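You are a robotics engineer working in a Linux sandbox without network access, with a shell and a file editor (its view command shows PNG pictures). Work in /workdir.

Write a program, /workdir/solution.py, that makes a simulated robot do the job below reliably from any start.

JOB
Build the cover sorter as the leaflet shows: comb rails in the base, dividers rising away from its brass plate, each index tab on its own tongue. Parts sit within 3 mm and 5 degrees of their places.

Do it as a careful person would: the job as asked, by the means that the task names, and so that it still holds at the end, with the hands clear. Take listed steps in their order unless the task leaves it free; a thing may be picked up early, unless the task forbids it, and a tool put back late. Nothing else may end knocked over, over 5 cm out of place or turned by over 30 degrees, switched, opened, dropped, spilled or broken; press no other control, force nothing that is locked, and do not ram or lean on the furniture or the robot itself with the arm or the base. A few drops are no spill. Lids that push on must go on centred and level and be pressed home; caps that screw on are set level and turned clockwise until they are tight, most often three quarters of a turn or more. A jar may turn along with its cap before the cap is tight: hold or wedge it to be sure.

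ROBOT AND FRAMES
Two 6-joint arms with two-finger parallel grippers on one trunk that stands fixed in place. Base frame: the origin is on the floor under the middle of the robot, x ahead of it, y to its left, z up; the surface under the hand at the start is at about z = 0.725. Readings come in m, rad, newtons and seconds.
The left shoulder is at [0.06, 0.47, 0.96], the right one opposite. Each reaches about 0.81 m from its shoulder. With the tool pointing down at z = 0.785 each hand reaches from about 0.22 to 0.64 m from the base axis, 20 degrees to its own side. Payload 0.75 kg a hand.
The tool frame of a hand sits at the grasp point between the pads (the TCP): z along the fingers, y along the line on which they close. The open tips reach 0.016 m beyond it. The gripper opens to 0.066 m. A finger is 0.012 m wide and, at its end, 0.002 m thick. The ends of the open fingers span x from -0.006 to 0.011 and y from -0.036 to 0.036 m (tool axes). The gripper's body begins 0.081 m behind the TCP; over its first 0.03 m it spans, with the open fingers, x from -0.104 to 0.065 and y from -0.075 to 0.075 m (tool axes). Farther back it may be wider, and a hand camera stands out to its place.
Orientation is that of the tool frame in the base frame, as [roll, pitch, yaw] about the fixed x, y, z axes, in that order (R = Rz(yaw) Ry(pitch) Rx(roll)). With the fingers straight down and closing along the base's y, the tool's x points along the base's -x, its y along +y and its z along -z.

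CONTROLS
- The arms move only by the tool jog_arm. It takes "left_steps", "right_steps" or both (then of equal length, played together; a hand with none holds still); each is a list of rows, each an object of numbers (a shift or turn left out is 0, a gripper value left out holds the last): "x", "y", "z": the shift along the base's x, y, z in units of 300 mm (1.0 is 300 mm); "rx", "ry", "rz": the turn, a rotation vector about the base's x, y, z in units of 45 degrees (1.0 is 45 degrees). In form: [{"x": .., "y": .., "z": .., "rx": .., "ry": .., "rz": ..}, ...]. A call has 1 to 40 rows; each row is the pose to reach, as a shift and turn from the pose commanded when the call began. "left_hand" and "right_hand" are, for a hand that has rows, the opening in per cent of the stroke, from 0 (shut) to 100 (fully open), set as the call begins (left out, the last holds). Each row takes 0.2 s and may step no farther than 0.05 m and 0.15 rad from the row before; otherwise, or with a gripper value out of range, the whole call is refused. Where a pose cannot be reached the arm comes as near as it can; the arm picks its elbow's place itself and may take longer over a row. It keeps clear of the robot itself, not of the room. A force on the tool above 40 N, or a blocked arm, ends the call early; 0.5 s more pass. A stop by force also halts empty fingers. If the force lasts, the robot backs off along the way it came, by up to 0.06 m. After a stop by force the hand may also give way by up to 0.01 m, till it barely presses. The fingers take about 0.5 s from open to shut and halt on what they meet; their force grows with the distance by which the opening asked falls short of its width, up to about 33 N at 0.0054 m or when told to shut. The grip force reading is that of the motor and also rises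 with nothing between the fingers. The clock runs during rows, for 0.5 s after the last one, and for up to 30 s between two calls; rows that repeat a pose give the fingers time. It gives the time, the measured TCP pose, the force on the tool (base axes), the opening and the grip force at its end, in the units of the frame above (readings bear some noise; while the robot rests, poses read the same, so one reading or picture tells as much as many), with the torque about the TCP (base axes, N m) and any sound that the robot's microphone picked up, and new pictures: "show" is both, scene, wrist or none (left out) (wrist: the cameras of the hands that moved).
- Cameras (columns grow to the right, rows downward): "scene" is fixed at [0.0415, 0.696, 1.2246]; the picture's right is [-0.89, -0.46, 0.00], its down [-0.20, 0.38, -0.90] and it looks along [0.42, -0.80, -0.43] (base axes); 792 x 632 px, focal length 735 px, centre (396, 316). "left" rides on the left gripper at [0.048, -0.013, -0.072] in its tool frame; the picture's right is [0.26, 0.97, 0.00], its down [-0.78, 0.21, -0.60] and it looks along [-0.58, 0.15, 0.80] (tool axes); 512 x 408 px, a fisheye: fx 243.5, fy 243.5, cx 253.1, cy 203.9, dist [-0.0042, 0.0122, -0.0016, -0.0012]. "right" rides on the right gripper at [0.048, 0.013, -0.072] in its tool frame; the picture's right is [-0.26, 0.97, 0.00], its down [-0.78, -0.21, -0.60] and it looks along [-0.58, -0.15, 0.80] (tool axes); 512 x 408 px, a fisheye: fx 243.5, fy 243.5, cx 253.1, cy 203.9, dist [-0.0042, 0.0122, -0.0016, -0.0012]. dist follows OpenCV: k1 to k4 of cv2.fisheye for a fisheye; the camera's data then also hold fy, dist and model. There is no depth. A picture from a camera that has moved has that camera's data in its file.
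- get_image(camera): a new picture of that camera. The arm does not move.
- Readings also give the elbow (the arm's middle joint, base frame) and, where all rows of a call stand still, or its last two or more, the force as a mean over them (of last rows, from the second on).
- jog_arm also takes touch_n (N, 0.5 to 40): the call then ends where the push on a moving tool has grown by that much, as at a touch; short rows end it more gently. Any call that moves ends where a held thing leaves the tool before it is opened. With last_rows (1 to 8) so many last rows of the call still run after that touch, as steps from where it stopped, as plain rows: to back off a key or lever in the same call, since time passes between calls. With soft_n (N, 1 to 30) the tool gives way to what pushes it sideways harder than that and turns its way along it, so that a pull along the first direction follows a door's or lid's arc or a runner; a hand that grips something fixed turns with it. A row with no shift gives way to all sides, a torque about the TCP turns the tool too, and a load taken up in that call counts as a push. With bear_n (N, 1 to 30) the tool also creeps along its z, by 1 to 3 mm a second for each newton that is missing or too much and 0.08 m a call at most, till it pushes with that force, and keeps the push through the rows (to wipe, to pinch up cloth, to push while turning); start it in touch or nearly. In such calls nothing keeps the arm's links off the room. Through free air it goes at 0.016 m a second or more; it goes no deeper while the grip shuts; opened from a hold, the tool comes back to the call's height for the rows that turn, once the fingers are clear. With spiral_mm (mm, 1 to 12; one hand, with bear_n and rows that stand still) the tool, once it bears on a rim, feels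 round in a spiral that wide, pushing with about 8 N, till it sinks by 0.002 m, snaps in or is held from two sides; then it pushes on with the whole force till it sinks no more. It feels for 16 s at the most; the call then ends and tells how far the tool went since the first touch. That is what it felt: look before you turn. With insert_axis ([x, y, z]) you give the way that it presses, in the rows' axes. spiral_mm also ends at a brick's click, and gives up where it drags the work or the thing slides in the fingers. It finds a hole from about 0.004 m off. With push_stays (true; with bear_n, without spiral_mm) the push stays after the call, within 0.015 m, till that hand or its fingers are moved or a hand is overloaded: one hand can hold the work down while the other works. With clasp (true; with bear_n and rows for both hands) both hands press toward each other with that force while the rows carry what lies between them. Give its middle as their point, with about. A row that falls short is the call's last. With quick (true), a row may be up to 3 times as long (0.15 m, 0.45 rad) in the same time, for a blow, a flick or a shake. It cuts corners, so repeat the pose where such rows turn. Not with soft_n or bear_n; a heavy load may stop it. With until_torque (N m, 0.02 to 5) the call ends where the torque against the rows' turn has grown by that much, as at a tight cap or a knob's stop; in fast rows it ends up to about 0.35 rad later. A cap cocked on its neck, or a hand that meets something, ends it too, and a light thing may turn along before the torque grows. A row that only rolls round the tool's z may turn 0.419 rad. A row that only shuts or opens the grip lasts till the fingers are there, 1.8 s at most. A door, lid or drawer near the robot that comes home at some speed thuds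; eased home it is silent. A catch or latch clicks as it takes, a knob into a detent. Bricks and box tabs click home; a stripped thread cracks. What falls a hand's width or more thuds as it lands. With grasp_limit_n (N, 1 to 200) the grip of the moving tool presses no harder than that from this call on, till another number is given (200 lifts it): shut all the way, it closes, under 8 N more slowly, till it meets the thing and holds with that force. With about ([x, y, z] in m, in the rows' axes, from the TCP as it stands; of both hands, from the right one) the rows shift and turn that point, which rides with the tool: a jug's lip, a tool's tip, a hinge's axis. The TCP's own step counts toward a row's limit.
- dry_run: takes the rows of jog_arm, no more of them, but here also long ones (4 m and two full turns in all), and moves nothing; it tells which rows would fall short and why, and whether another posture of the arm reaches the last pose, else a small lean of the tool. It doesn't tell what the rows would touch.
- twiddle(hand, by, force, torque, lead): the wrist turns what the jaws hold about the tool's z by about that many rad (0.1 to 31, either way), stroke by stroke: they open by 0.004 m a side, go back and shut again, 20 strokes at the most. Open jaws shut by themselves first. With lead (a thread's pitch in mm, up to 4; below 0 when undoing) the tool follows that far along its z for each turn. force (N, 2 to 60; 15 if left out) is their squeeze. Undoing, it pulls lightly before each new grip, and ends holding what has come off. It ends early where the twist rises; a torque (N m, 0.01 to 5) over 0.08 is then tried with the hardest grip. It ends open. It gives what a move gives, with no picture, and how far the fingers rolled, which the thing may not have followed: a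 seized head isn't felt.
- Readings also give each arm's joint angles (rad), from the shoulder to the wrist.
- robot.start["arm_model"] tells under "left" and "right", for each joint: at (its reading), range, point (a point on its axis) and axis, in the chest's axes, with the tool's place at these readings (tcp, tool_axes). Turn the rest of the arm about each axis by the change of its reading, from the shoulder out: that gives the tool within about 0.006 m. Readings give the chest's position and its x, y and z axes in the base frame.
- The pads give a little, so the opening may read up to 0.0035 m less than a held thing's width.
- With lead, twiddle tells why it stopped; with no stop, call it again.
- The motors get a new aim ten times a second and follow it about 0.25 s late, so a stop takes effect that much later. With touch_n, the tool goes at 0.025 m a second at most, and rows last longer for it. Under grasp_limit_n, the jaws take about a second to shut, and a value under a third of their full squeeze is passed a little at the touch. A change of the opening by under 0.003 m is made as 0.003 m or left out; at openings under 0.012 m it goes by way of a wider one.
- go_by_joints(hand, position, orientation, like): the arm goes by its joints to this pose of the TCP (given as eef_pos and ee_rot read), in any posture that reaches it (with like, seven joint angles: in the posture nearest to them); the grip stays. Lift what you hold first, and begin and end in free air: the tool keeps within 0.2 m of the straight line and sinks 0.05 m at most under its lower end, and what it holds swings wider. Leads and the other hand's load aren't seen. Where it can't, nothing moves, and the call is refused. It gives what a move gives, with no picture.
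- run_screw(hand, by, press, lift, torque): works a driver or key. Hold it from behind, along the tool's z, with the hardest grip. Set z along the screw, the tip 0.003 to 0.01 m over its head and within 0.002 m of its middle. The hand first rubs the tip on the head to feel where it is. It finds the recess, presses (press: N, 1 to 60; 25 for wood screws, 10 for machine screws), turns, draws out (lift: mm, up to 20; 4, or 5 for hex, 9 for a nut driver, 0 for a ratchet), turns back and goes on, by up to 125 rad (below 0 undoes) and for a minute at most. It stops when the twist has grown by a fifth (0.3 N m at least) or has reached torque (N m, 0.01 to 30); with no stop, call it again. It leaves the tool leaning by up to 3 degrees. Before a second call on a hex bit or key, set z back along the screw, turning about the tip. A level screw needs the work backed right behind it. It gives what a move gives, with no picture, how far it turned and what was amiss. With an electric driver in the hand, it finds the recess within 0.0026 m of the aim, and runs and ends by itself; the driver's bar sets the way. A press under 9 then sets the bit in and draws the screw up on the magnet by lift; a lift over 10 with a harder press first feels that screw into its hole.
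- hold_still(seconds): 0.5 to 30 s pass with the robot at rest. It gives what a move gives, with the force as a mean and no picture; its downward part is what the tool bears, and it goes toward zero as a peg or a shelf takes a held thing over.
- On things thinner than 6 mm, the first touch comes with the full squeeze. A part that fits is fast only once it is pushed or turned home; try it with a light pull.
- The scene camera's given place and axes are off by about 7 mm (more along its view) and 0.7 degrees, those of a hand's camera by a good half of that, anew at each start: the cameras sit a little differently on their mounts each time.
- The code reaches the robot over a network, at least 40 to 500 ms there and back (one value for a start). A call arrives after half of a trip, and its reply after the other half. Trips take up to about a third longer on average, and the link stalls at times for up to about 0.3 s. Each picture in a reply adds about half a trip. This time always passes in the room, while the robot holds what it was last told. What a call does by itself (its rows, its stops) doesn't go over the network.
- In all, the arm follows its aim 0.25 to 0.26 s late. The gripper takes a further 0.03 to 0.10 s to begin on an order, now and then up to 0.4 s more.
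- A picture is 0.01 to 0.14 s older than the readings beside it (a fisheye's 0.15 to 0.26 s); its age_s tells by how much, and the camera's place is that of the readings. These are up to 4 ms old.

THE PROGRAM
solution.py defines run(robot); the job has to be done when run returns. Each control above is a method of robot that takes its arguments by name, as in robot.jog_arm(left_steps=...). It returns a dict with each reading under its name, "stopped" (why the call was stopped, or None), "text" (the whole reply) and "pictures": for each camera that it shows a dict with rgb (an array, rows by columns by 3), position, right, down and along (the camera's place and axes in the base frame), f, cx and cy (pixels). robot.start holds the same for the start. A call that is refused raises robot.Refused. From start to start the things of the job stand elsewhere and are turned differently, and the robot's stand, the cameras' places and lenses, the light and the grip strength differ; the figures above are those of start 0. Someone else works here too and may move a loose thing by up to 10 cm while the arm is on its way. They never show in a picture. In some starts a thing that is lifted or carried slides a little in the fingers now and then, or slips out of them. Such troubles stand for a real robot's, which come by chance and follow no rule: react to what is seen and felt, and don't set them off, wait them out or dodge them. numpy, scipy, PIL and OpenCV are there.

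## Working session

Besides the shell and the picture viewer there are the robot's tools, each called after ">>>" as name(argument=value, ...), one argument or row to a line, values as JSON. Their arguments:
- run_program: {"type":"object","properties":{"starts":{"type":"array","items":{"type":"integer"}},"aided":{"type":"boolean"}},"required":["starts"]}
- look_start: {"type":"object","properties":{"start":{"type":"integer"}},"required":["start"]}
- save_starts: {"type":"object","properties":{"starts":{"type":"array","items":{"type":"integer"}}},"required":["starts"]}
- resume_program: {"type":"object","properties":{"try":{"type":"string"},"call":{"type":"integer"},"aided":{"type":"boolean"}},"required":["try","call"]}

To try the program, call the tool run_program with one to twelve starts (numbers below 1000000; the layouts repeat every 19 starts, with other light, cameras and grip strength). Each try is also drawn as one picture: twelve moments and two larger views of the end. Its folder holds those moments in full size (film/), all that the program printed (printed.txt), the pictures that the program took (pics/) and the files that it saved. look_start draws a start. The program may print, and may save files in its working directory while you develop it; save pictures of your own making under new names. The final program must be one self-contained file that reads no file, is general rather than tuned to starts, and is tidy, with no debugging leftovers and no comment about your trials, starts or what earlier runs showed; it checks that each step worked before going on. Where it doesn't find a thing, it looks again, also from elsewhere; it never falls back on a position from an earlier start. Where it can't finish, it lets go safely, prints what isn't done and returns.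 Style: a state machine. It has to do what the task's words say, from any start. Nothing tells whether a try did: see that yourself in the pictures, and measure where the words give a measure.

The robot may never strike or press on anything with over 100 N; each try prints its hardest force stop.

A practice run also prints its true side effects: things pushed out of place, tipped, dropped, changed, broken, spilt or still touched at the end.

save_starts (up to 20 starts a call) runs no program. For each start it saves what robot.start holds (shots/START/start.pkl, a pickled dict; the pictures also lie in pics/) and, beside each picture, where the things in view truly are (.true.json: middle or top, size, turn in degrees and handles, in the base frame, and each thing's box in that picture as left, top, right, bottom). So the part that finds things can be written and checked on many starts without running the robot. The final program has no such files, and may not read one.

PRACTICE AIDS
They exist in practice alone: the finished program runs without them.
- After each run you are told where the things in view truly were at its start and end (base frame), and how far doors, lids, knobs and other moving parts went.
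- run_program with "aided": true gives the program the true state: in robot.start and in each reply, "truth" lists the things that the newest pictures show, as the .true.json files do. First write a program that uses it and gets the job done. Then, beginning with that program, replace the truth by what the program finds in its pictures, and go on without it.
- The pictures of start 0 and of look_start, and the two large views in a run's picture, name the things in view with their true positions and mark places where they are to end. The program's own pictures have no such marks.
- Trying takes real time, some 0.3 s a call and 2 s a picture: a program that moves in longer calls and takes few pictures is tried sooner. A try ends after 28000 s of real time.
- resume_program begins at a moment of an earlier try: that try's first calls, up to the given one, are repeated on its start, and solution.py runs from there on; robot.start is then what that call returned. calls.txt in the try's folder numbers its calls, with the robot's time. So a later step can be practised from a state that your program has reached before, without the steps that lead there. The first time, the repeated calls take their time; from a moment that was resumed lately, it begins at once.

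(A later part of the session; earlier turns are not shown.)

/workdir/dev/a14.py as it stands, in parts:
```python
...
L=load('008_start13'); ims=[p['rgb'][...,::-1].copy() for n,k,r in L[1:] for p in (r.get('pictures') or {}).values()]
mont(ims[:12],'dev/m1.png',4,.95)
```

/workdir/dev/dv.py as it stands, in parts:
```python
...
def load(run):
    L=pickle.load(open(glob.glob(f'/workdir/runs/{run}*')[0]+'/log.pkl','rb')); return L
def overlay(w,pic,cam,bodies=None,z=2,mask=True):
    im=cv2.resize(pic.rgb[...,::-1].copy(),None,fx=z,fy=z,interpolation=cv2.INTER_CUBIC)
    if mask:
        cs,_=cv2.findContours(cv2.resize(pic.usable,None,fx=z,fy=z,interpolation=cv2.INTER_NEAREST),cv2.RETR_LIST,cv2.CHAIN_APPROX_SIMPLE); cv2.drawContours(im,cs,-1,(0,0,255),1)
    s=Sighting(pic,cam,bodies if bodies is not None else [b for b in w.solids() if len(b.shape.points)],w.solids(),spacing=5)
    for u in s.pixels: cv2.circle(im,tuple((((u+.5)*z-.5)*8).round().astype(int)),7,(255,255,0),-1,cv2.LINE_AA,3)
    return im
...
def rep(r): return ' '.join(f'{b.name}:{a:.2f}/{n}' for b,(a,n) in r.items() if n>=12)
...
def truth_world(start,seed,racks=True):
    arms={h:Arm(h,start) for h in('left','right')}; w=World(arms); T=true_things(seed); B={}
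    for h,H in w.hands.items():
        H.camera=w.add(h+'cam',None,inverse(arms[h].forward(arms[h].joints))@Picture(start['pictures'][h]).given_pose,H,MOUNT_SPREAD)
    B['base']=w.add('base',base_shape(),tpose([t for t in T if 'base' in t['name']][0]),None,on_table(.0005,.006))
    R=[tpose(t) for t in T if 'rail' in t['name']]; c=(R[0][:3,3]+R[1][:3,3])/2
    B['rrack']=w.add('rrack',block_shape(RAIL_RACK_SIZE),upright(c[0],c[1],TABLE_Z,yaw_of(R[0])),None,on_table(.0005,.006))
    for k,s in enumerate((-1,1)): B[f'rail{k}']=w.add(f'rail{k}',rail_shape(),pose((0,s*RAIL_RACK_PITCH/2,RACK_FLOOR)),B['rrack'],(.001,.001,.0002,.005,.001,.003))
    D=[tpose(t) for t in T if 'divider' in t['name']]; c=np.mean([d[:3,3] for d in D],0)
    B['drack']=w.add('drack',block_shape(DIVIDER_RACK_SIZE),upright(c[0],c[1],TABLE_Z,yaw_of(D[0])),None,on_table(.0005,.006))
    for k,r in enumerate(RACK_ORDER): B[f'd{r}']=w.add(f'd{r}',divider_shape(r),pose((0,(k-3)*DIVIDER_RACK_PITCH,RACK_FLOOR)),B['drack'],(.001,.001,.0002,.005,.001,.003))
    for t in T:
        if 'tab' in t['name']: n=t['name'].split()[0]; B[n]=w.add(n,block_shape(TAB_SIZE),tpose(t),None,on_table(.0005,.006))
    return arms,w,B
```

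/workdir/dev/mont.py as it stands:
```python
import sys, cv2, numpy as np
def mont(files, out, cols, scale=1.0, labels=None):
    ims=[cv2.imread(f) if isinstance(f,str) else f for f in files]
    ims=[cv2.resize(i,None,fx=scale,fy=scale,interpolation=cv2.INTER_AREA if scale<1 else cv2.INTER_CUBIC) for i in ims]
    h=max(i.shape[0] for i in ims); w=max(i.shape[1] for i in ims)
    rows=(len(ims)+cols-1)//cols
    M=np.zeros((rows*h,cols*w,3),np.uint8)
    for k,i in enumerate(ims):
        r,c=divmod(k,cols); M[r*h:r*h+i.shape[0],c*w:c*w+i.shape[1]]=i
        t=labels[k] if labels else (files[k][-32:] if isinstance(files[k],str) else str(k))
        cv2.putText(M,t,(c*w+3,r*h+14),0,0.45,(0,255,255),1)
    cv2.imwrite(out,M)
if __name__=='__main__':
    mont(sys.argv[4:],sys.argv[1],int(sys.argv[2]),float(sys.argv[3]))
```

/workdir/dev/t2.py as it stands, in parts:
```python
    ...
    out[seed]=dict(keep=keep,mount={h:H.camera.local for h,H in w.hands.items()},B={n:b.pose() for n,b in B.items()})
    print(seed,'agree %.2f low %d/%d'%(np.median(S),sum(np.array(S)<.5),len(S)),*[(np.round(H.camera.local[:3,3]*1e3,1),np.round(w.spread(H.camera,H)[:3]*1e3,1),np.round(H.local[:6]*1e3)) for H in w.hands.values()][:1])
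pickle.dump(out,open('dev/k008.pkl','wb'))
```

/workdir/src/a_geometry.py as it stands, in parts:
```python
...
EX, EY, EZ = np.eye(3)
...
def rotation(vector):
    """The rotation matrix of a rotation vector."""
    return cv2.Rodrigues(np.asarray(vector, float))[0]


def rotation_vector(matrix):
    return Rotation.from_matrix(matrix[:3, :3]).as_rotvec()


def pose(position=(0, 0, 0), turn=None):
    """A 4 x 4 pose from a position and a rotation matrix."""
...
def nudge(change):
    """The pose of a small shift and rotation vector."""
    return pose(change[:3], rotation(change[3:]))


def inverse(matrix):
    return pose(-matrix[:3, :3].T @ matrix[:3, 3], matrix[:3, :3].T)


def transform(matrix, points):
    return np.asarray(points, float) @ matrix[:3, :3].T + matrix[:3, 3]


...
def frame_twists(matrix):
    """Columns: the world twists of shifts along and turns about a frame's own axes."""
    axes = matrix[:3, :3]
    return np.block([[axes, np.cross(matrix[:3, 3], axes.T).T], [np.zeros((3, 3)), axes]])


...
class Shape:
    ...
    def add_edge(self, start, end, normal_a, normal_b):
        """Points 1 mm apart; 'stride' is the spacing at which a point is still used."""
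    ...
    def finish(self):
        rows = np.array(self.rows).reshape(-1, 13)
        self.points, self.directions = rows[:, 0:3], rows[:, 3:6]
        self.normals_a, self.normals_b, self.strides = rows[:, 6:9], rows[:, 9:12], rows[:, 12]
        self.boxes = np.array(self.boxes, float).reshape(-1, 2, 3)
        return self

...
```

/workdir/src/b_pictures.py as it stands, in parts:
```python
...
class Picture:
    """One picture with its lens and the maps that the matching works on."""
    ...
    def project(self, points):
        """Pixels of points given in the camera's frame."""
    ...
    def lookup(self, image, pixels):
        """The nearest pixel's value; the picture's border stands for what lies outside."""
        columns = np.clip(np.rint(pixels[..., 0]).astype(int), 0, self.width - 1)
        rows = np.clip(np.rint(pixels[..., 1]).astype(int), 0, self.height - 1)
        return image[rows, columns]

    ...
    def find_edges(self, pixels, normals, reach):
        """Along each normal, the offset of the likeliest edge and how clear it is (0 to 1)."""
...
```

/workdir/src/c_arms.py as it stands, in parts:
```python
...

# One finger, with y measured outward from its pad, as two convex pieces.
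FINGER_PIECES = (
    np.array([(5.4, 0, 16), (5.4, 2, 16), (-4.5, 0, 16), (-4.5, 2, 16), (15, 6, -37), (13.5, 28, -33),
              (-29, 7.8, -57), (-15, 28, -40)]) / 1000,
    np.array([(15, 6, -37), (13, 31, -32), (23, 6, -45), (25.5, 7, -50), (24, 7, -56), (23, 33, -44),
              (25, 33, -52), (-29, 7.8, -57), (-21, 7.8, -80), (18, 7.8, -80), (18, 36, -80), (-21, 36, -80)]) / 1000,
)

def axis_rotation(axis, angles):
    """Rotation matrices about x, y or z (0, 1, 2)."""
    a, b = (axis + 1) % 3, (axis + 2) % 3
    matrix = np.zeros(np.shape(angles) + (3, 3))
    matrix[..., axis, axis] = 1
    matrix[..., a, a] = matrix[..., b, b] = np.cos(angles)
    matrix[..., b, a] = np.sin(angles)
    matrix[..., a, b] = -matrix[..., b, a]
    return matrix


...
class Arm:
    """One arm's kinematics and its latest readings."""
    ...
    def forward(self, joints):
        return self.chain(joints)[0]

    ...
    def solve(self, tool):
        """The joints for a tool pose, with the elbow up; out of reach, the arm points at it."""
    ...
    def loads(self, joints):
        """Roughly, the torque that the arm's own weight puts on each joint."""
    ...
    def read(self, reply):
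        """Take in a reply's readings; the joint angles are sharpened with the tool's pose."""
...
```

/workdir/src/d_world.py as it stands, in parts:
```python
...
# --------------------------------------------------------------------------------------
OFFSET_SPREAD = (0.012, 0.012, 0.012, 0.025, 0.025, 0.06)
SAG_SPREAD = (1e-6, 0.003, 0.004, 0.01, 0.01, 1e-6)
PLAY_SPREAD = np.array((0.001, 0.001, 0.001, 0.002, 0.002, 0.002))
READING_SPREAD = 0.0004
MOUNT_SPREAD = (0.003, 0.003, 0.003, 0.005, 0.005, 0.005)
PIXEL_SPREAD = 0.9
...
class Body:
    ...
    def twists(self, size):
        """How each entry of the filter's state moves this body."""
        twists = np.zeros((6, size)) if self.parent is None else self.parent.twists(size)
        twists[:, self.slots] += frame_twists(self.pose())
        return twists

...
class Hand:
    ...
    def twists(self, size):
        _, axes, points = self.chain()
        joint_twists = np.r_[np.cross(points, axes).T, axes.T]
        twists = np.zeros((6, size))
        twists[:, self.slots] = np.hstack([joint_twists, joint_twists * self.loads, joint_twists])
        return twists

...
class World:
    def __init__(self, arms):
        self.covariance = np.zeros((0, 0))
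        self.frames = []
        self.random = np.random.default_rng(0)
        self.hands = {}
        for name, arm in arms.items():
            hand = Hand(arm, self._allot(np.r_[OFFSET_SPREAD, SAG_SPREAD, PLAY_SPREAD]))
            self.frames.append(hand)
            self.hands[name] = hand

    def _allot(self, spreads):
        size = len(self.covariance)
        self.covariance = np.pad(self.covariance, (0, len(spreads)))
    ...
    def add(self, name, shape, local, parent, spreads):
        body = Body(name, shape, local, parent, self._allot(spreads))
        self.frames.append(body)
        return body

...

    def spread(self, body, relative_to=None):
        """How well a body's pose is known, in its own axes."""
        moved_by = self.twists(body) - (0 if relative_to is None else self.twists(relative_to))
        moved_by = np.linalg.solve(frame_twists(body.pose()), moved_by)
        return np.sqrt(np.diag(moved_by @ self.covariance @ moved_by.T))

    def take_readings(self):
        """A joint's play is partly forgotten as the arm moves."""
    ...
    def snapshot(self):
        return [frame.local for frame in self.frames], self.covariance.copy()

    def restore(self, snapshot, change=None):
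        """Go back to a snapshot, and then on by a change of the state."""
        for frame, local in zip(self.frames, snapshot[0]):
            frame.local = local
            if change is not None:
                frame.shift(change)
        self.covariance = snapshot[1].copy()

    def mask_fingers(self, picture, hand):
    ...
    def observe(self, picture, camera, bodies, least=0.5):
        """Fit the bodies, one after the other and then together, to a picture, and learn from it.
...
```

```bash
cd /workdir; cat > dev/t3.py <<'E'
exec(open('/workdir/dev/dv.py').read())
PLAY_SPREAD=np.array((.006,.006,.008,.012,.012,.012)); OFFSET_SPREAD=(.02,.02,.02,.04,.04,.06)
out={}
for d in sorted(glob.glob('runs/008_*')):
    seed=int(d.split('start')[1]); L=pickle.load(open(d+'/log.pkl','rb')); arms,w,B=truth_world(L[0][2],seed); 
    for ps in range(2):
      keep=[]
      for i,(n,k,r) in enumerate(L):
        for a in arms.values(): a.read(r)
        w.take_readings()
        for c,p in (r.get('pictures') or {}).items():
            if c=='scene': continue
            pic=Picture(p); H=w.hands[c]; w.mask_fingers(pic,H)
            R=w.observe(pic,H.camera,[b for n,b in B.items() if 'rack' not in n])
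            mv=np.linalg.solve(frame_twists(H.camera.pose()),w.twists(H.camera)); C=mv@w.covariance@mv.T
            keep.append((c,H.arm.joints,H.camera.pose(),C,inverse(H.arm.forward(H.arm.joints))@pic.given_pose))
    out[seed]=keep
pickle.dump(out,open('dev/k008b.pkl','wb'))
E
python dev/t3.py; cat > dev/t4.py <<'E'
exec(open('/workdir/dev/dv.py').read())
from scipy.optimize import least_squares
K=pickle.load(open('dev/k008b.pkl','rb')); st=pickle.load(open('shots/0/start.pkl','rb')); A={h:Arm(h,st) for h in('left','right')}
def fit(rows,a,pri):
    def res(x,show=False):
        x=x*pri; o=[]
        for c,q,T,C,M in rows:
            P=a.forward(q+x[:6]+x[6:12]*a.loads(q))@M@nudge(x[12:18]); D=inverse(P)@T; e=np.r_[D[:3,3],rotation_vector(D)]
            o.append(np.linalg.solve(np.linalg.cholesky(C+np.diag([.0003]*3+[.001]*3)**2),e))
        return np.concatenate(o)
    r=least_squares(lambda x:np.r_[res(x),x],np.zeros(18)); x=r.x*pri
    tcp=[(a.forward(q+x[:6]+x[6:12]*a.loads(q))[:3,3]-a.forward(q)[:3,3]) for c,q,*_ in rows]
    return x,np.sqrt(np.mean(res(r.x)**2)),np.mean(tcp,0)
X=[]
for s,rows in K.items():
    for h in A:
        R=[r for r in rows if r[0]==h]
        x,r1,t=fit(R,A[h],np.r_[[.05]*6,[1e-9]*6,[.004]*3,[.008]*3])
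        x2,r2,t=fit(R,A[h],np.r_[[.05]*6,0,.005,.005,.05,.05,0,[.004]*3,[.008]*3]+1e-9); X.append(x2)
        print('%2d'%s,h[0],'%.2f %.2f'%(r1,r2),np.round(x[:6]*1e3),np.round(x2[[7,8,9,10]]*1e3,1),np.round(x[12:]*1e3,1),np.round(t*1e3))
print(np.mean(X,0)*1e3,np.std(X,0)*1e3)
E
python dev/t4.py
```

```text
 1 l 1.23 1.08 [-19.   1.   2.  35. -10. -37.] [-0.2  0.1 -7.2 18.8] [ 0.1 -0.4  8.5  1.9 -4.9 -5. ] [-0. -2.  0.]
 1 r 1.40 1.20 [ 33.   8.  -5. -99.   8.  -6.] [ -1.9  -0.4 -10.6  -2.6] [-1.   4.2  2.4  0.7  3.6  2.8] [ 4. -4. -4.]
10 l 0.76 0.72 [-19.   8.  -9.  56.   5.  27.] [-0.4  0.1 -5.4  0.4] [-0.2  2.2  5.   4.6 -5.3 -3.2] [ 3.  1. -1.]
10 r 0.76 0.76 [-17.  -6.   8.  32.   1.  34.] [-0.1  0.6 -1.2 -4.6] [-0.2 -0.4  7.8 -2.6  5.7  5.4] [-1. -2.  0.]
11 l 1.24 1.02 [  8.  11. -17.  -2.  28. -28.] [ -1.4   1.7  -3.1 -26.5] [ 1.7  0.3  6.6  1.8  0.4 -1.1] [ 3.  3. -3.]
11 r 0.91 0.89 [ 27.   6.  -2. -73.   8.  76.] [ 0.2 -2.   1.2 -0.5] [-0.4 -1.3 -8.7 -4.7 -4.4 -0.5] [ 1. -3. -2.]
13 l 1.62 1.39 [-14.  -7.  13.   9. -31.  59.] [ 1.3 -4.2 -8.8 30.5] [ 2.4 -0.4  3.7  1.  -3.   0.5] [-2. -5.  3.]
13 r 0.89 0.80 [-15. -11.  20.  43. -23.  69.] [ 0.9 -2.9 -1.6  8.7] [ 4.3 -2.6 -3.2  1.1 -1.4  0.3] [-2.  1.  0.]
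14 l 1.04 0.82 [-30.   4.  -3.  68.  -4. -29.] [ -0.4   0.7 -11.2  19. ] [ 3.7  0.2 -1.9 -3.5  6.2  2.4] [ 1. -1.  0.]
14 r 1.29 0.92 [ 14.  -9.  19. -20. -33.  -1.] [ 2.4 -0.3 12.2 23.9] [ 2.3  3.5 -1.  -2.1 -2.5 -2.6] [-1.  2.  1.]
16 l 1.94 1.77 [ 19.  16. -13. -24.  32. -67.] [ -0.8   2.6 -21.5 -35.5] [ -0.    3.8   4.4 -10.9  -2.9  -5.4] [ 1.  4. -7.]
16 r 2.12 1.92 [ 28. -22.  35. -36. -65.   7.] [ 2.2  0.4 18.9 12.3] [2.9 4.7 5.7 6.7 4.9 2.3] [-1.  4.  2.]
17 l 0.88 0.85 [  3. -10.   8. -16.  -8.  -7.] [0.2 0.2 9.8 9.6] [ 1.9  1.1 -4.   3.2 -0.9 -1.1] [-2. -1.  3.]
17 r 1.18 1.15 [-26. -13.  10.  65.  -2. -34.] [0.5 1.7 3.4 4.2] [ 1.4 -3.5  1.9  1.   2.6  0.4] [-3.  0.  4.]
18 l 2.33 2.01 [ 13.  23. -31.   3.  66.  -2.] [ -2.1   1.4  -4.8 -46.9] [-0.9  1.6  2.3  2.6  4.1  0.6] [ 3.  7. -6.]
18 r 0.92 0.90 [  7. -10.   6. -14.  -3.  37.] [0.  1.5 5.8 7. ] [-0.3 -0.5 -0.5 -0.7  2.3  2.9] [-1. -0.  3.]
 3 l 1.34 1.08 [  2.  -8.  11. -24. -28. -15.] [ 1.7 -2.   3.7 16.8] [-3.4  4.3  4.  -1.  -0.3  0.4] [-2. -4.  4.]
 3 r 0.57 0.54 [  8.   3.  -1. -34.   8. -28.] [-0.3  0.  -4.6 -5.9] [-1.5  3.7  1.1  4.8  2.7  1.4] [ 1. -3. -2.]
 5 l 0.94 0.88 [-25.   2.   3.  63. -14.  -6.] [ 0.7 -2.1 -4.2  5.3] [ 1.2  1.1 -0.2 -2.7  0.1 -0.6] [ 2.  0. -0.]
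 5 r 1.11 1.00 [-17.   8.  -4.  23.  29.  38.] [-1.3 -0.5  0.3  4.2] [ 0.5  1.7 12.1  2.5  1.4  2.3] [-1. -4. -3.]
 7 l 1.20 0.87 [ 23. -10.  10. -61.  -6. -21.] [ 1.3 -1.8 15.8 -3. ] [ 0.6 -1.4 -3.7 -0.6 -0.2 -1.2] [-3. -0.  3.]
 7 r 1.68 1.43 [  0. -24.  30.  19. -42. -44.] [ 2.4 -0.3 12.6 17.6] [-0.9 -1.1 -3.4  3.6  3.7  1.5] [-3.  2.  5.]
 9 l 0.66 0.62 [ 11.  -6.   2. -32.   7. -18.] [-0.3  1.5  6.9 -0.3] [-1.7  0.1 -2.1  2.5  8.3  6.2] [-3.  0.  2.]
 9 r 0.38 0.37 [  2.   4.  -3. -10.  11.  19.] [-0.3  0.3 -0.   0.5] [ 2.7  1.7  4.9 -0.1  4.   3. ] [-0. -1. -1.]
[ 0.7163 -3.2853  3.6739 -1.2781 -1.8753  0.9124  0.      0.181  -0.1477  0.2623  2.2105  0.      0.7157  0.7399  2.0227  0.477   0.8198  0.3694] [18.796  21.8661 16.3059 43.3538 23.2918 35.9851  0.      1.2305  1.6019  9.2538 17.4962  0.      1.9063  2.5738  4.6743  3.5371  3.8082  2.9458]
```

```bash
cd /workdir; cat > dev/t4.py <<'E'
exec(open('/workdir/dev/dv.py').read())
from scipy.optimize import least_squares
K=pickle.load(open('dev/k008b.pkl','rb')); st=pickle.load(open('shots/0/start.pkl','rb')); A={h:Arm(h,st) for h in('left','right')}
# params: 0:6 joint offs, 6:12 sag, 12:18 mount, 18:24 world shift/rot about tcp, 24:30 waist-frame shift/rot, 30:33 tool rot, 33:39 joint gain
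def model(a,q,x):
    P=a.forward(q+x[:6]+x[6:12]*(a.loads(q)-[0,6.5,4.2,0,0,0])+x[33:39]*(q-[0,.2,1.5,0,1.3,0])); W=axis_rotation(2,q[0])
    return pose(P[:3,3]+x[18:21]+W@x[24:27],rotation(x[21:24]+W@x[27:30])@P[:3,:3]@rotation(x[30:33]))
def fit(rows,a,pri):
    on=pri>0
    def full(y): x=np.zeros(39); x[on]=y*pri[on]; return x
    def res(y):
        x=full(y); o=[]
        for c,q,T,C,M in rows:
            D=inverse(model(a,q,x)@M@nudge(x[12:18]))@T; e=np.r_[D[:3,3],rotation_vector(D)]
            o.append(np.linalg.solve(np.linalg.cholesky(C+np.diag([.0003]*3+[.001]*3)**2),e))
        return np.concatenate(o)
    r=least_squares(lambda y:np.r_[res(y),y],np.zeros(on.sum()))
    return full(r.x),2*r.cost+np.linalg.slogdet(r.jac.T@r.jac)[1],np.sqrt(np.mean(res(r.x)**2))
def P(**k):
    p=np.zeros(39); p[12:18]=[.003]*3+[.005]*3
    for n,v in k.items(): p[{'off':slice(0,6),'sag':slice(6,12),'w':slice(18,24),'wa':slice(24,30),'tool':slice(30,33),'gain':slice(33,39)}[n]]=v
    return p
M={'off':P(off=.03),'off+sag':P(off=.03,sag=[0,.002,.002,.02,.02,0]),'world':P(w=[.003]*3+[.03]*3),'waist':P(wa=[.003]*3+[.03]*3),'waist+tool':P(wa=[.003]*3+[.03]*3,tool=.02),'world+tool':P(w=[.003]*3+[.03]*3,tool=.02),
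 'waist+off':P(wa=[.003]*3+[.03]*3,off=.005),'off+gain':P(off=.03,gain=.01),'world+off':P(w=[.003]*3+[.03]*3,off=.005)}
for n,p in M.items():
    F=[fit([r for r in rows if r[0]==h],A[h],p) for s,rows in K.items() for h in A]
    print(n,'cost %.1f rms %.2f'%(np.mean([f[1] for f in F]),np.mean([f[2] for f in F])),np.round(np.sqrt(np.mean([f[0]**2 for f in F],0))[p>0]*1e3,1))
E
OMP_NUM_THREADS=1 python dev/t4.py
```

```text
off cost 149.5 rms 1.18 [18.2 11.3 14.4 43.5 26.5 36.3  1.9  2.4  4.9  3.5  3.7  2.8]
off+sag cost 141.9 rms 1.05 [18.7 14.3 13.1 43.3 23.6 36.   1.2  0.4  8.2 14.8  2.   2.6  4.9  3.5  3.8  2.9]
world cost 759.4 rms 3.55 [ 2.8  2.9  4.9  7.5 16.3 16.   2.1  2.5  4.3 33.6 29.3 25. ]
waist cost 271.5 rms 1.93 [ 2.2  2.5  4.9  5.4 11.9 14.6  1.9  2.9  1.9 44.2 23.8 33.5]
waist+tool cost 252.3 rms 1.84 [ 2.   2.4  4.9  0.6  1.4  1.8  1.9  2.9  1.9 45.  23.8 31.1  4.7  4.  34.8]
world+tool cost 727.9 rms 3.49 [ 2.3  3.2  4.9  0.9  1.6  2.   2.1  2.5  4.2 32.4 28.  16.5  5.6  7.2 40.7]
waist+off cost 188.6 rms 1.23 [11.5  6.   4.  20.8 11.3 12.1  2.2  2.6  4.7  4.5  8.2  9.9  1.9  1.7  2.4 24.1 13.9 19.7]
off+gain cost 139.4 rms 0.90 [19.1 13.4 14.5 43.6 24.4 36.4  2.   2.7  4.6  3.7  3.8  2.9  4.5  8.4  3.9  3.8  7.2  0.7]
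world+off cost 184.7 rms 0.85 [ 6.8  4.1  7.4 33.8 16.1 12.1  2.3  2.3  4.5  4.3  8.3  9.7  4.8  2.5  2.7  9.3  5.7 17.6]
```

```bash
cd /workdir; cat > dev/t5.py <<'E'
exec(open('/workdir/dev/dv.py').read())
K=pickle.load(open('dev/k008.pkl','rb')); seed=9; L=load('008_start9'); ims=[]
for i,c,T,op in [K[seed]['keep'][k] for k in(3,6,8,10)]:
    pic=Picture(L[i][2]['pictures'][c]); z=2
    g=(255*(pic.rgb[...,::-1]/255.)**.55).astype(np.uint8); im=cv2.resize(g,None,fx=z,fy=z,interpolation=cv2.INTER_CUBIC)
    for s in(-1,1):
        for piece in FINGER_PIECES:
            for j,u in enumerate(pic.project(transform(inverse(K[seed]['mount'][c]),(piece+EY*op/2)*(1,s,1)))):
                p=tuple(np.rint((u+.5)*z-.5).astype(int)); cv2.circle(im,p,2,(0,0,255) if len(piece)==8 else (0,255,255),-1); cv2.putText(im,str(j),p,0,.4,(0,0,255) if len(piece)==8 else (0,255,255),1)
    ims.append(im[230:]); print(op)
mont(ims,'dev/m1.png',2,1)
E
python dev/t5.py
```

```text
0.066
0.0299
0.0104
0.066
```

View /workdir/dev/m1.png

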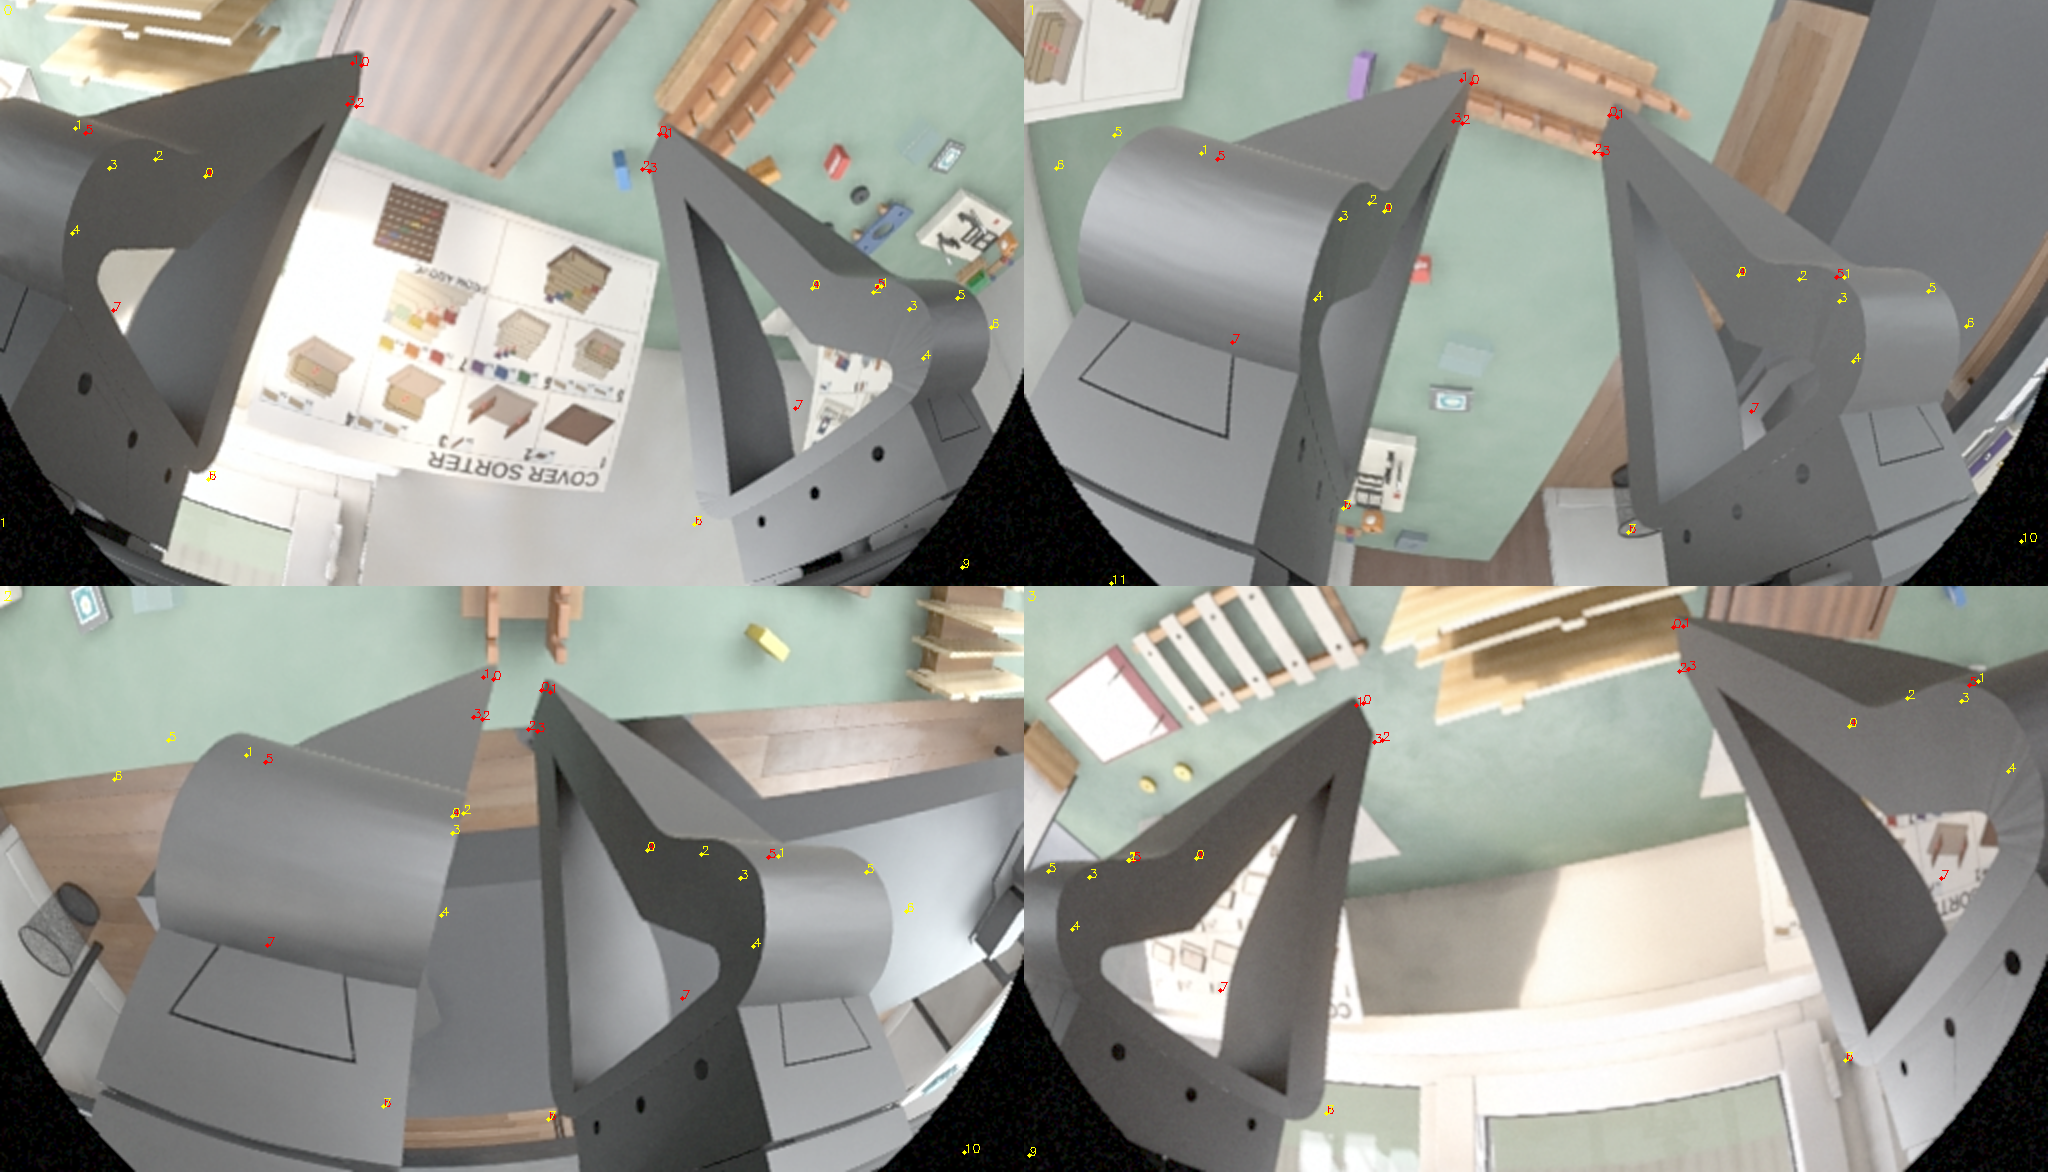

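```bash
cd /workdir; cat > dev/t6.py <<'E'
exec(open('/workdir/dev/dv.py').read())
K=pickle.load(open('dev/k008.pkl','rb')); cams=[]
for seed in K:
    L=load('008_start%d'%seed) if 0 else pickle.load(open(f'runs/008_start{seed}/log.pkl','rb'))
    for h in('left','right'):
        a=Arm(h,L[0][2]); G=inverse(a.forward(a.joints))@Picture(L[0][2]['pictures'][h]).given_pose
        P=[(Picture(L[i][2]['pictures'][c]),op) for i,c,T,op in K[seed]['keep'] if c==h]
        D=inverse(G)@K[seed]['mount'][h]
        cams.append([G,P,np.r_[D[:3,3],rotation_vector(D)],seed,h])
V0=np.array([(6.5,0,16),(6.5,2,16),(-4.5,0,16),(15.5,6,-37),(14,28,-33),(-27,7.5,-56),(25,8,-47),(25,28,-47)])/1e3
SV=np.array([(2,.3,.3),(2,.5,.3),(2,.3,.3),(3,3,.01),(3,3,.01),(3,3,.01),(3,.01,.01),(3,.01,.01)])/1e3
ED=[(1,4,.05,.7),(2,5,.05,.8),(0,3,.05,.6),(0,2,.2,.8),(6,7,.1,.9)]
def pts(V,op,cy):
    P=[];Q=[];I=[]
    for s in(-1,1):
        for e,(a,b,u0,u1) in enumerate(ED):
            if e in(1,3) and s*cy>op/2+0.000: continue
            u=np.linspace(u0,u1,4 if e==3 else 12)[:,None]; p=V[a]+(V[b]-V[a])*u
            f=lambda p:(p+EY*op/2)*(1,s,1); P.append(f(p)); Q.append(f(p+(V[b]-V[a])*.01)); I+=[e]*len(u)
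    return np.concatenate(P),np.concatenate(Q),np.array(I)
V=V0.copy(); SM=np.array([.003,.003,.004,.004,.004,.004]); n=V.size+6*len(cams)
for reach in(10,8,6,5,4,3,3,2,2):
    H=np.zeros((n,n)); g=np.zeros(n); RES=[]
    for k,(G,P,m,seed,h) in enumerate(cams):
        idx=np.r_[np.arange(V.size),V.size+6*k+np.arange(6)]
        for pic,op in P:
            pr=lambda V,m,w=0:pic.project(transform(inverse(G@nudge(m)),pts(V,op,G[1,3])[w]))
            u=pr(V,m); t=pr(V,m,1)-u; N=t[:,::-1]*(-1,1); N/=np.linalg.norm(N,axis=1)[:,None]
            off,cl=pic.find_edges(u,N,reach); cl=cl*(pic.lookup(pic.usable,u)>0)
            J=np.array([((pr(V+1e-6*e[:V.size].reshape(-1,3),m+1e-6*e[V.size:])-u)*N).sum(1)/1e-6 for e in np.eye(V.size+6)]).T
            w=cl/(1+(off/(.5*reach))**2)**2/4
            H[np.ix_(idx,idx)]+=J.T@(w[:,None]*J); g[idx]+=J.T@(w*off); RES.append(np.c_[pts(V,op,G[1,3])[2],off,cl,np.full(len(u),op)])
    s=np.r_[SV.ravel(),np.tile(SM,len(cams))]; x=np.r_[(V-V0).ravel(),np.concatenate([c[2] for c in cams])]
    d=np.linalg.solve(H+np.diag(1/s**2),g-x/s**2); V=V+d[:V.size].reshape(-1,3)
    for k,c in enumerate(cams): c[2]=c[2]+d[V.size+6*k:][:6]
R=np.concatenate(RES); print(np.round(V*1e3,1))
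for e in range(len(ED)):
    for op in(.01,.03,.066):
        m=(R[:,0]==e)&(R[:,2]>.5)&(abs(R[:,3]-op)<.005); print(e,op,'share %.2f med %.2f mad %.2f'%(m.sum()/((R[:,0]==e)&(abs(R[:,3]-op)<.005)).sum(),np.median(R[m,1]),np.median(abs(R[m,1]))),end=' | ')
    print()
D=[]
for G,P,m,seed,h in cams:
    M=G@nudge(m); E=inverse(K[seed]['mount'][h])@M; D.append(np.r_[M[:3,3]-K[seed]['mount'][h][:3,3],rotation_vector(E),m])
print(np.mean(D,0)*1e3); print(np.std(D,0)*1e3)
pickle.dump((V,{(c[3],c[4]):c[0]@nudge(c[2]) for c in cams}),open('dev/fing.pkl','wb'))
E
OMP_NUM_THREADS=1 python dev/t6.py
```

```text
[[  8.6  -0.1  15.6]
 [  8.1   1.9  16. ]
 [ -1.6  -0.1  15.7]
 [ 17.9   5.9 -37. ]
 [ 17.8  23.6 -33. ]
 [-27.8   7.2 -56. ]
 [ 26.9   8.  -47. ]
 [ 27.6  28.  -47. ]]
0 0.01 share 0.98 med -0.10 mad 0.24 | 0 0.03 share 0.99 med -0.04 mad 0.16 | 0 0.066 share 0.96 med -0.01 mad 0.16 | 
1 0.01 share 0.99 med 0.02 mad 0.24 | 1 0.03 share 0.98 med -0.03 mad 0.20 | 1 0.066 share 0.96 med 0.01 mad 0.16 | 
2 0.01 share 0.77 med 0.22 mad 0.56 | 2 0.03 share 0.81 med -0.16 mad 0.37 | 2 0.066 share 0.81 med -0.03 mad 0.34 | 
3 0.01 share 1.00 med 0.16 mad 0.33 | 3 0.03 share 0.99 med 0.09 mad 0.25 | 3 0.066 share 0.94 med 0.06 mad 0.24 | 
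4 0.01 share 0.64 med 0.07 mad 0.65 | 4 0.03 share 0.57 med 0.17 mad 0.64 | 4 0.066 share 0.38 med 0.02 mad 0.57 | 
[-0.1951 -0.4393  1.1342 -0.4338  0.0577  0.6646  0.0305  0.0996  2.7606  0.0335  0.7022  1.1869]
[0.5016 0.4903 1.2217 4.2555 2.8616 2.3566 2.1402 2.3644 5.0363 4.2051 1.9241 3.1647]
```

```bash
cd /workdir; python - <<'E'
s=open('src/c_arms.py').read()
a=s.index('# One finger'); b=s.index('def axis_rotation')
s=s[:a]+'''# One finger, with y measured outward from its pad: two convex pieces, and its straight edges,
# each with the side from which it is seen.
FINGER_PIECES = (
    np.array([(8.6, 0, 16), (8.2, 2, 16), (-1.7, 0, 16), (-1.7, 2, 16), (18, 6, -37), (18, 24, -33),
              (-28, 7.2, -56), (-14, 24, -35)]) / 1000,
    np.array([(18, 6, -37), (18, 26, -34), (25, 7, -43), (25, 28, -43), (28.5, 7, -50), (28.5, 30, -50),
              (27, 7, -58), (27, 31, -58), (-28, 7.2, -56), (-21, 8, -80), (18, 8, -80), (18, 38, -80),
              (-21, 38, -80)]) / 1000,
)
FINGER_EDGES = np.array([
    [(8.6, 3.0, 13.5), (14.9, 17.1, -18.3), (1, 0, 0)],
    [(9.1, 0.2, 13.0), (14.2, 3.5, -16.0), (1, 0, 0)],
    [(-2.9, 0.3, 12.1), (-22.6, 5.7, -41.7), (0, -1, 0)],
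    [(7.0, -0.1, 15.6), (0.0, -0.1, 15.7), (0, -1, 0)],
]) / 1000


def finger_shape(opening):
    shape = Shape()
    for side in (-1, 1):
        for start, end, normal in (FINGER_EDGES + np.outer((1, 1, 0), EY * opening / 2)) * (1, side, 1):
            shape.add_edge(start, end, normal, normal)
    return shape.finish()


'''+s[b:]
open('src/c_arms.py','w').write(s)
s=open('src/d_world.py').read()
s=s.replace("OFFSET_SPREAD = (0.012, 0.012, 0.012, 0.025, 0.025, 0.06)","OFFSET_SPREAD = (0.025, 0.018, 0.02, 0.055, 0.035, 0.045)")
s=s.replace("SAG_SPREAD = (1e-6, 0.003, 0.004, 0.01, 0.01, 1e-6)","SAG_SPREAD = (1e-6, 0.0015, 0.001, 0.012, 0.02, 1e-6)")
s=s.replace("(0.001, 0.001, 0.001, 0.002, 0.002, 0.002)","(0.0012, 0.0015, 0.0012, 0.003, 0.003, 0.002)")
s=s.replace("MOUNT_SPREAD = (0.003, 0.003, 0.003, 0.005, 0.005, 0.005)","MOUNT_SPREAD = (0.0035, 0.0035, 0.0045, 0.004, 0.004, 0.004)")
s=s.replace('''            self.hands[name] = hand

''','''            self.hands[name] = hand
            self.impose(hand, None, arm.forward(arm.joints), (0.004, 0.004, 0.005, 1, 1, 1))

''')
s=s.replace('''    def spread(self, body, relative_to=None):
        """How well a body's pose is known, in its own axes."""
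        moved_by = self.twists(body) - (0 if relative_to is None else self.twists(relative_to))
        moved_by = np.linalg.solve(frame_twists(body.pose()), moved_by)
        return np.sqrt(np.diag(moved_by @ self.covariance @ moved_by.T))
''','''    def _own_moves(self, frame, relative_to):
        moved_by = self.twists(frame) - (0 if relative_to is None else self.twists(relative_to))
        return np.linalg.solve(frame_twists(frame.pose()), moved_by)

    def spread(self, frame, relative_to=None):
        """How well a frame's pose is known, in its own axes."""
        moved_by = self._own_moves(frame, relative_to)
        return np.sqrt(np.diag(moved_by @ self.covariance @ moved_by.T))

    def impose(self, frame, relative_to, local, spreads):
        """Learn that a frame has this pose relative to another one (or the room), within these spreads."""
        off = inverse(frame.pose()) @ (local if relative_to is None else relative_to.pose() @ local)
        moved_by = self._own_moves(frame, relative_to)
        shared = moved_by @ self.covariance
        gain = np.linalg.solve(shared @ moved_by.T + np.diag(np.square(spreads)), shared).T
        self.restore(self.snapshot(), gain @ np.r_[off[:3, 3], rotation_vector(off)])
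        self.covariance -= gain @ shared
''')
open('src/d_world.py','w').write(s)
s=open('dev/dv.py').read()
s=s.replace("""H,MOUNT_SPREAD)
""","""H,MOUNT_SPREAD)
        f=w.add('fingers',finger_shape(H.arm.opening),np.eye(4),H,[2e-4]*3+[1e-3]*3); f.present=False; w.fr=w.observe(Picture(start['pictures'][h]),H.camera,[f])
""")
open('dev/dv.py','w').write(s)
E
cat > dev/t7.py <<'E'
exec(open('/workdir/dev/dv.py').read())
V,FM=pickle.load(open('dev/fing.pkl','rb')); ims=[]; rr=[]; out={}
for seed in (1,3,5,7,9,10,11,13,14,16,17,18):
    L=pickle.load(open(f'runs/008_start{seed}/log.pkl','rb')); arms,w,B=truth_world(L[0][2],seed); keep=[];S=[]
    print(seed,rep(w.fr),[np.round((H.camera.local-FM[seed,h])[:3,3]*1e3,1) for h,H in w.hands.items()],end=' ')
    for i,(n,k,r) in enumerate(L):
        for a in arms.values(): a.read(r)
        w.take_readings()
        for c,p in (r.get('pictures') or {}).items():
            if c=='scene': continue
            pic=Picture(p); H=w.hands[c]; w.mask_fingers(pic,H)
            R=w.observe(pic,H.camera,[b for n,b in B.items() if 'rack' not in n]); S+=[a for a,n in R.values() if n>=12]
            keep.append((i,c,H.camera.pose(),H.arm.opening))
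            if seed==9 and len(keep) in(4,7,9,11,12,13): ims.append(overlay(w,pic,H.camera,z=1.25))
    out[seed]=dict(keep=keep,mount={h:H.camera.local for h,H in w.hands.items()},B={n:b.pose() for n,b in B.items()})
    print('agree %.2f low %d/%d'%(np.median(S),sum(np.array(S)<.5),len(S)))
pickle.dump(out,open('dev/k008.pkl','wb'))
mont(ims,'dev/m1.png',3,1)
E
OMP_NUM_THREADS=1 python dev/t7.py
```

```text
1 fingers:0.80/123 [array([ 0.1, -0. ,  0.2]), array([-0. ,  0.1, -0.6])] agree 0.93 low 0/125
3 fingers:0.99/122 [array([-0.2,  0. , -0.6]), array([-0.1,  0. , -0.2])] agree 0.95 low 0/122
5 fingers:0.94/149 [array([-0.,  0., -0.]), array([0. , 0. , 0.3])] agree 0.93 low 0/126
7 fingers:0.99/117 [array([ 0.4, -0.1, -4.4]), array([-0.2,  0. , -0.4])] agree 0.93 low 0/123
9 fingers:0.97/130 [array([-0.1,  0.1, -0.8]), array([-0.1,  0. ,  0.1])] agree 0.93 low 0/126
10 fingers:0.96/136 [array([0.1, 0.1, 0.2]), array([ 0.1, -0. ,  0.3])] agree 0.92 low 0/132
11 fingers:0.97/115 [array([0.1, 0.1, 0.6]), array([0.1, 0.1, 0.3])] agree 0.92 low 0/127
13 fingers:0.92/119 [array([-0. , -0. , -0.2]), array([ 0.2, -0.1,  0.7])] agree 0.91 low 0/123
14 fingers:0.98/123 [array([0.2, 0. , 0.5]), array([-0.1,  0. , -0.2])] agree 0.93 low 1/132
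16 fingers:0.98/133 [array([-0.2, -0.1, -0.4]), array([-0.1,  0. , -0.1])] agree 0.94 low 1/117
17 fingers:0.93/125 [array([-0.1,  0.1, -0.4]), array([-0.1,  0. , -0.6])] agree 0.91 low 0/139
18 fingers:0.90/117 [array([-0. , -0. ,  0.1]), array([-0.,  0.,  0.])] agree 0.93 low 0/121
```

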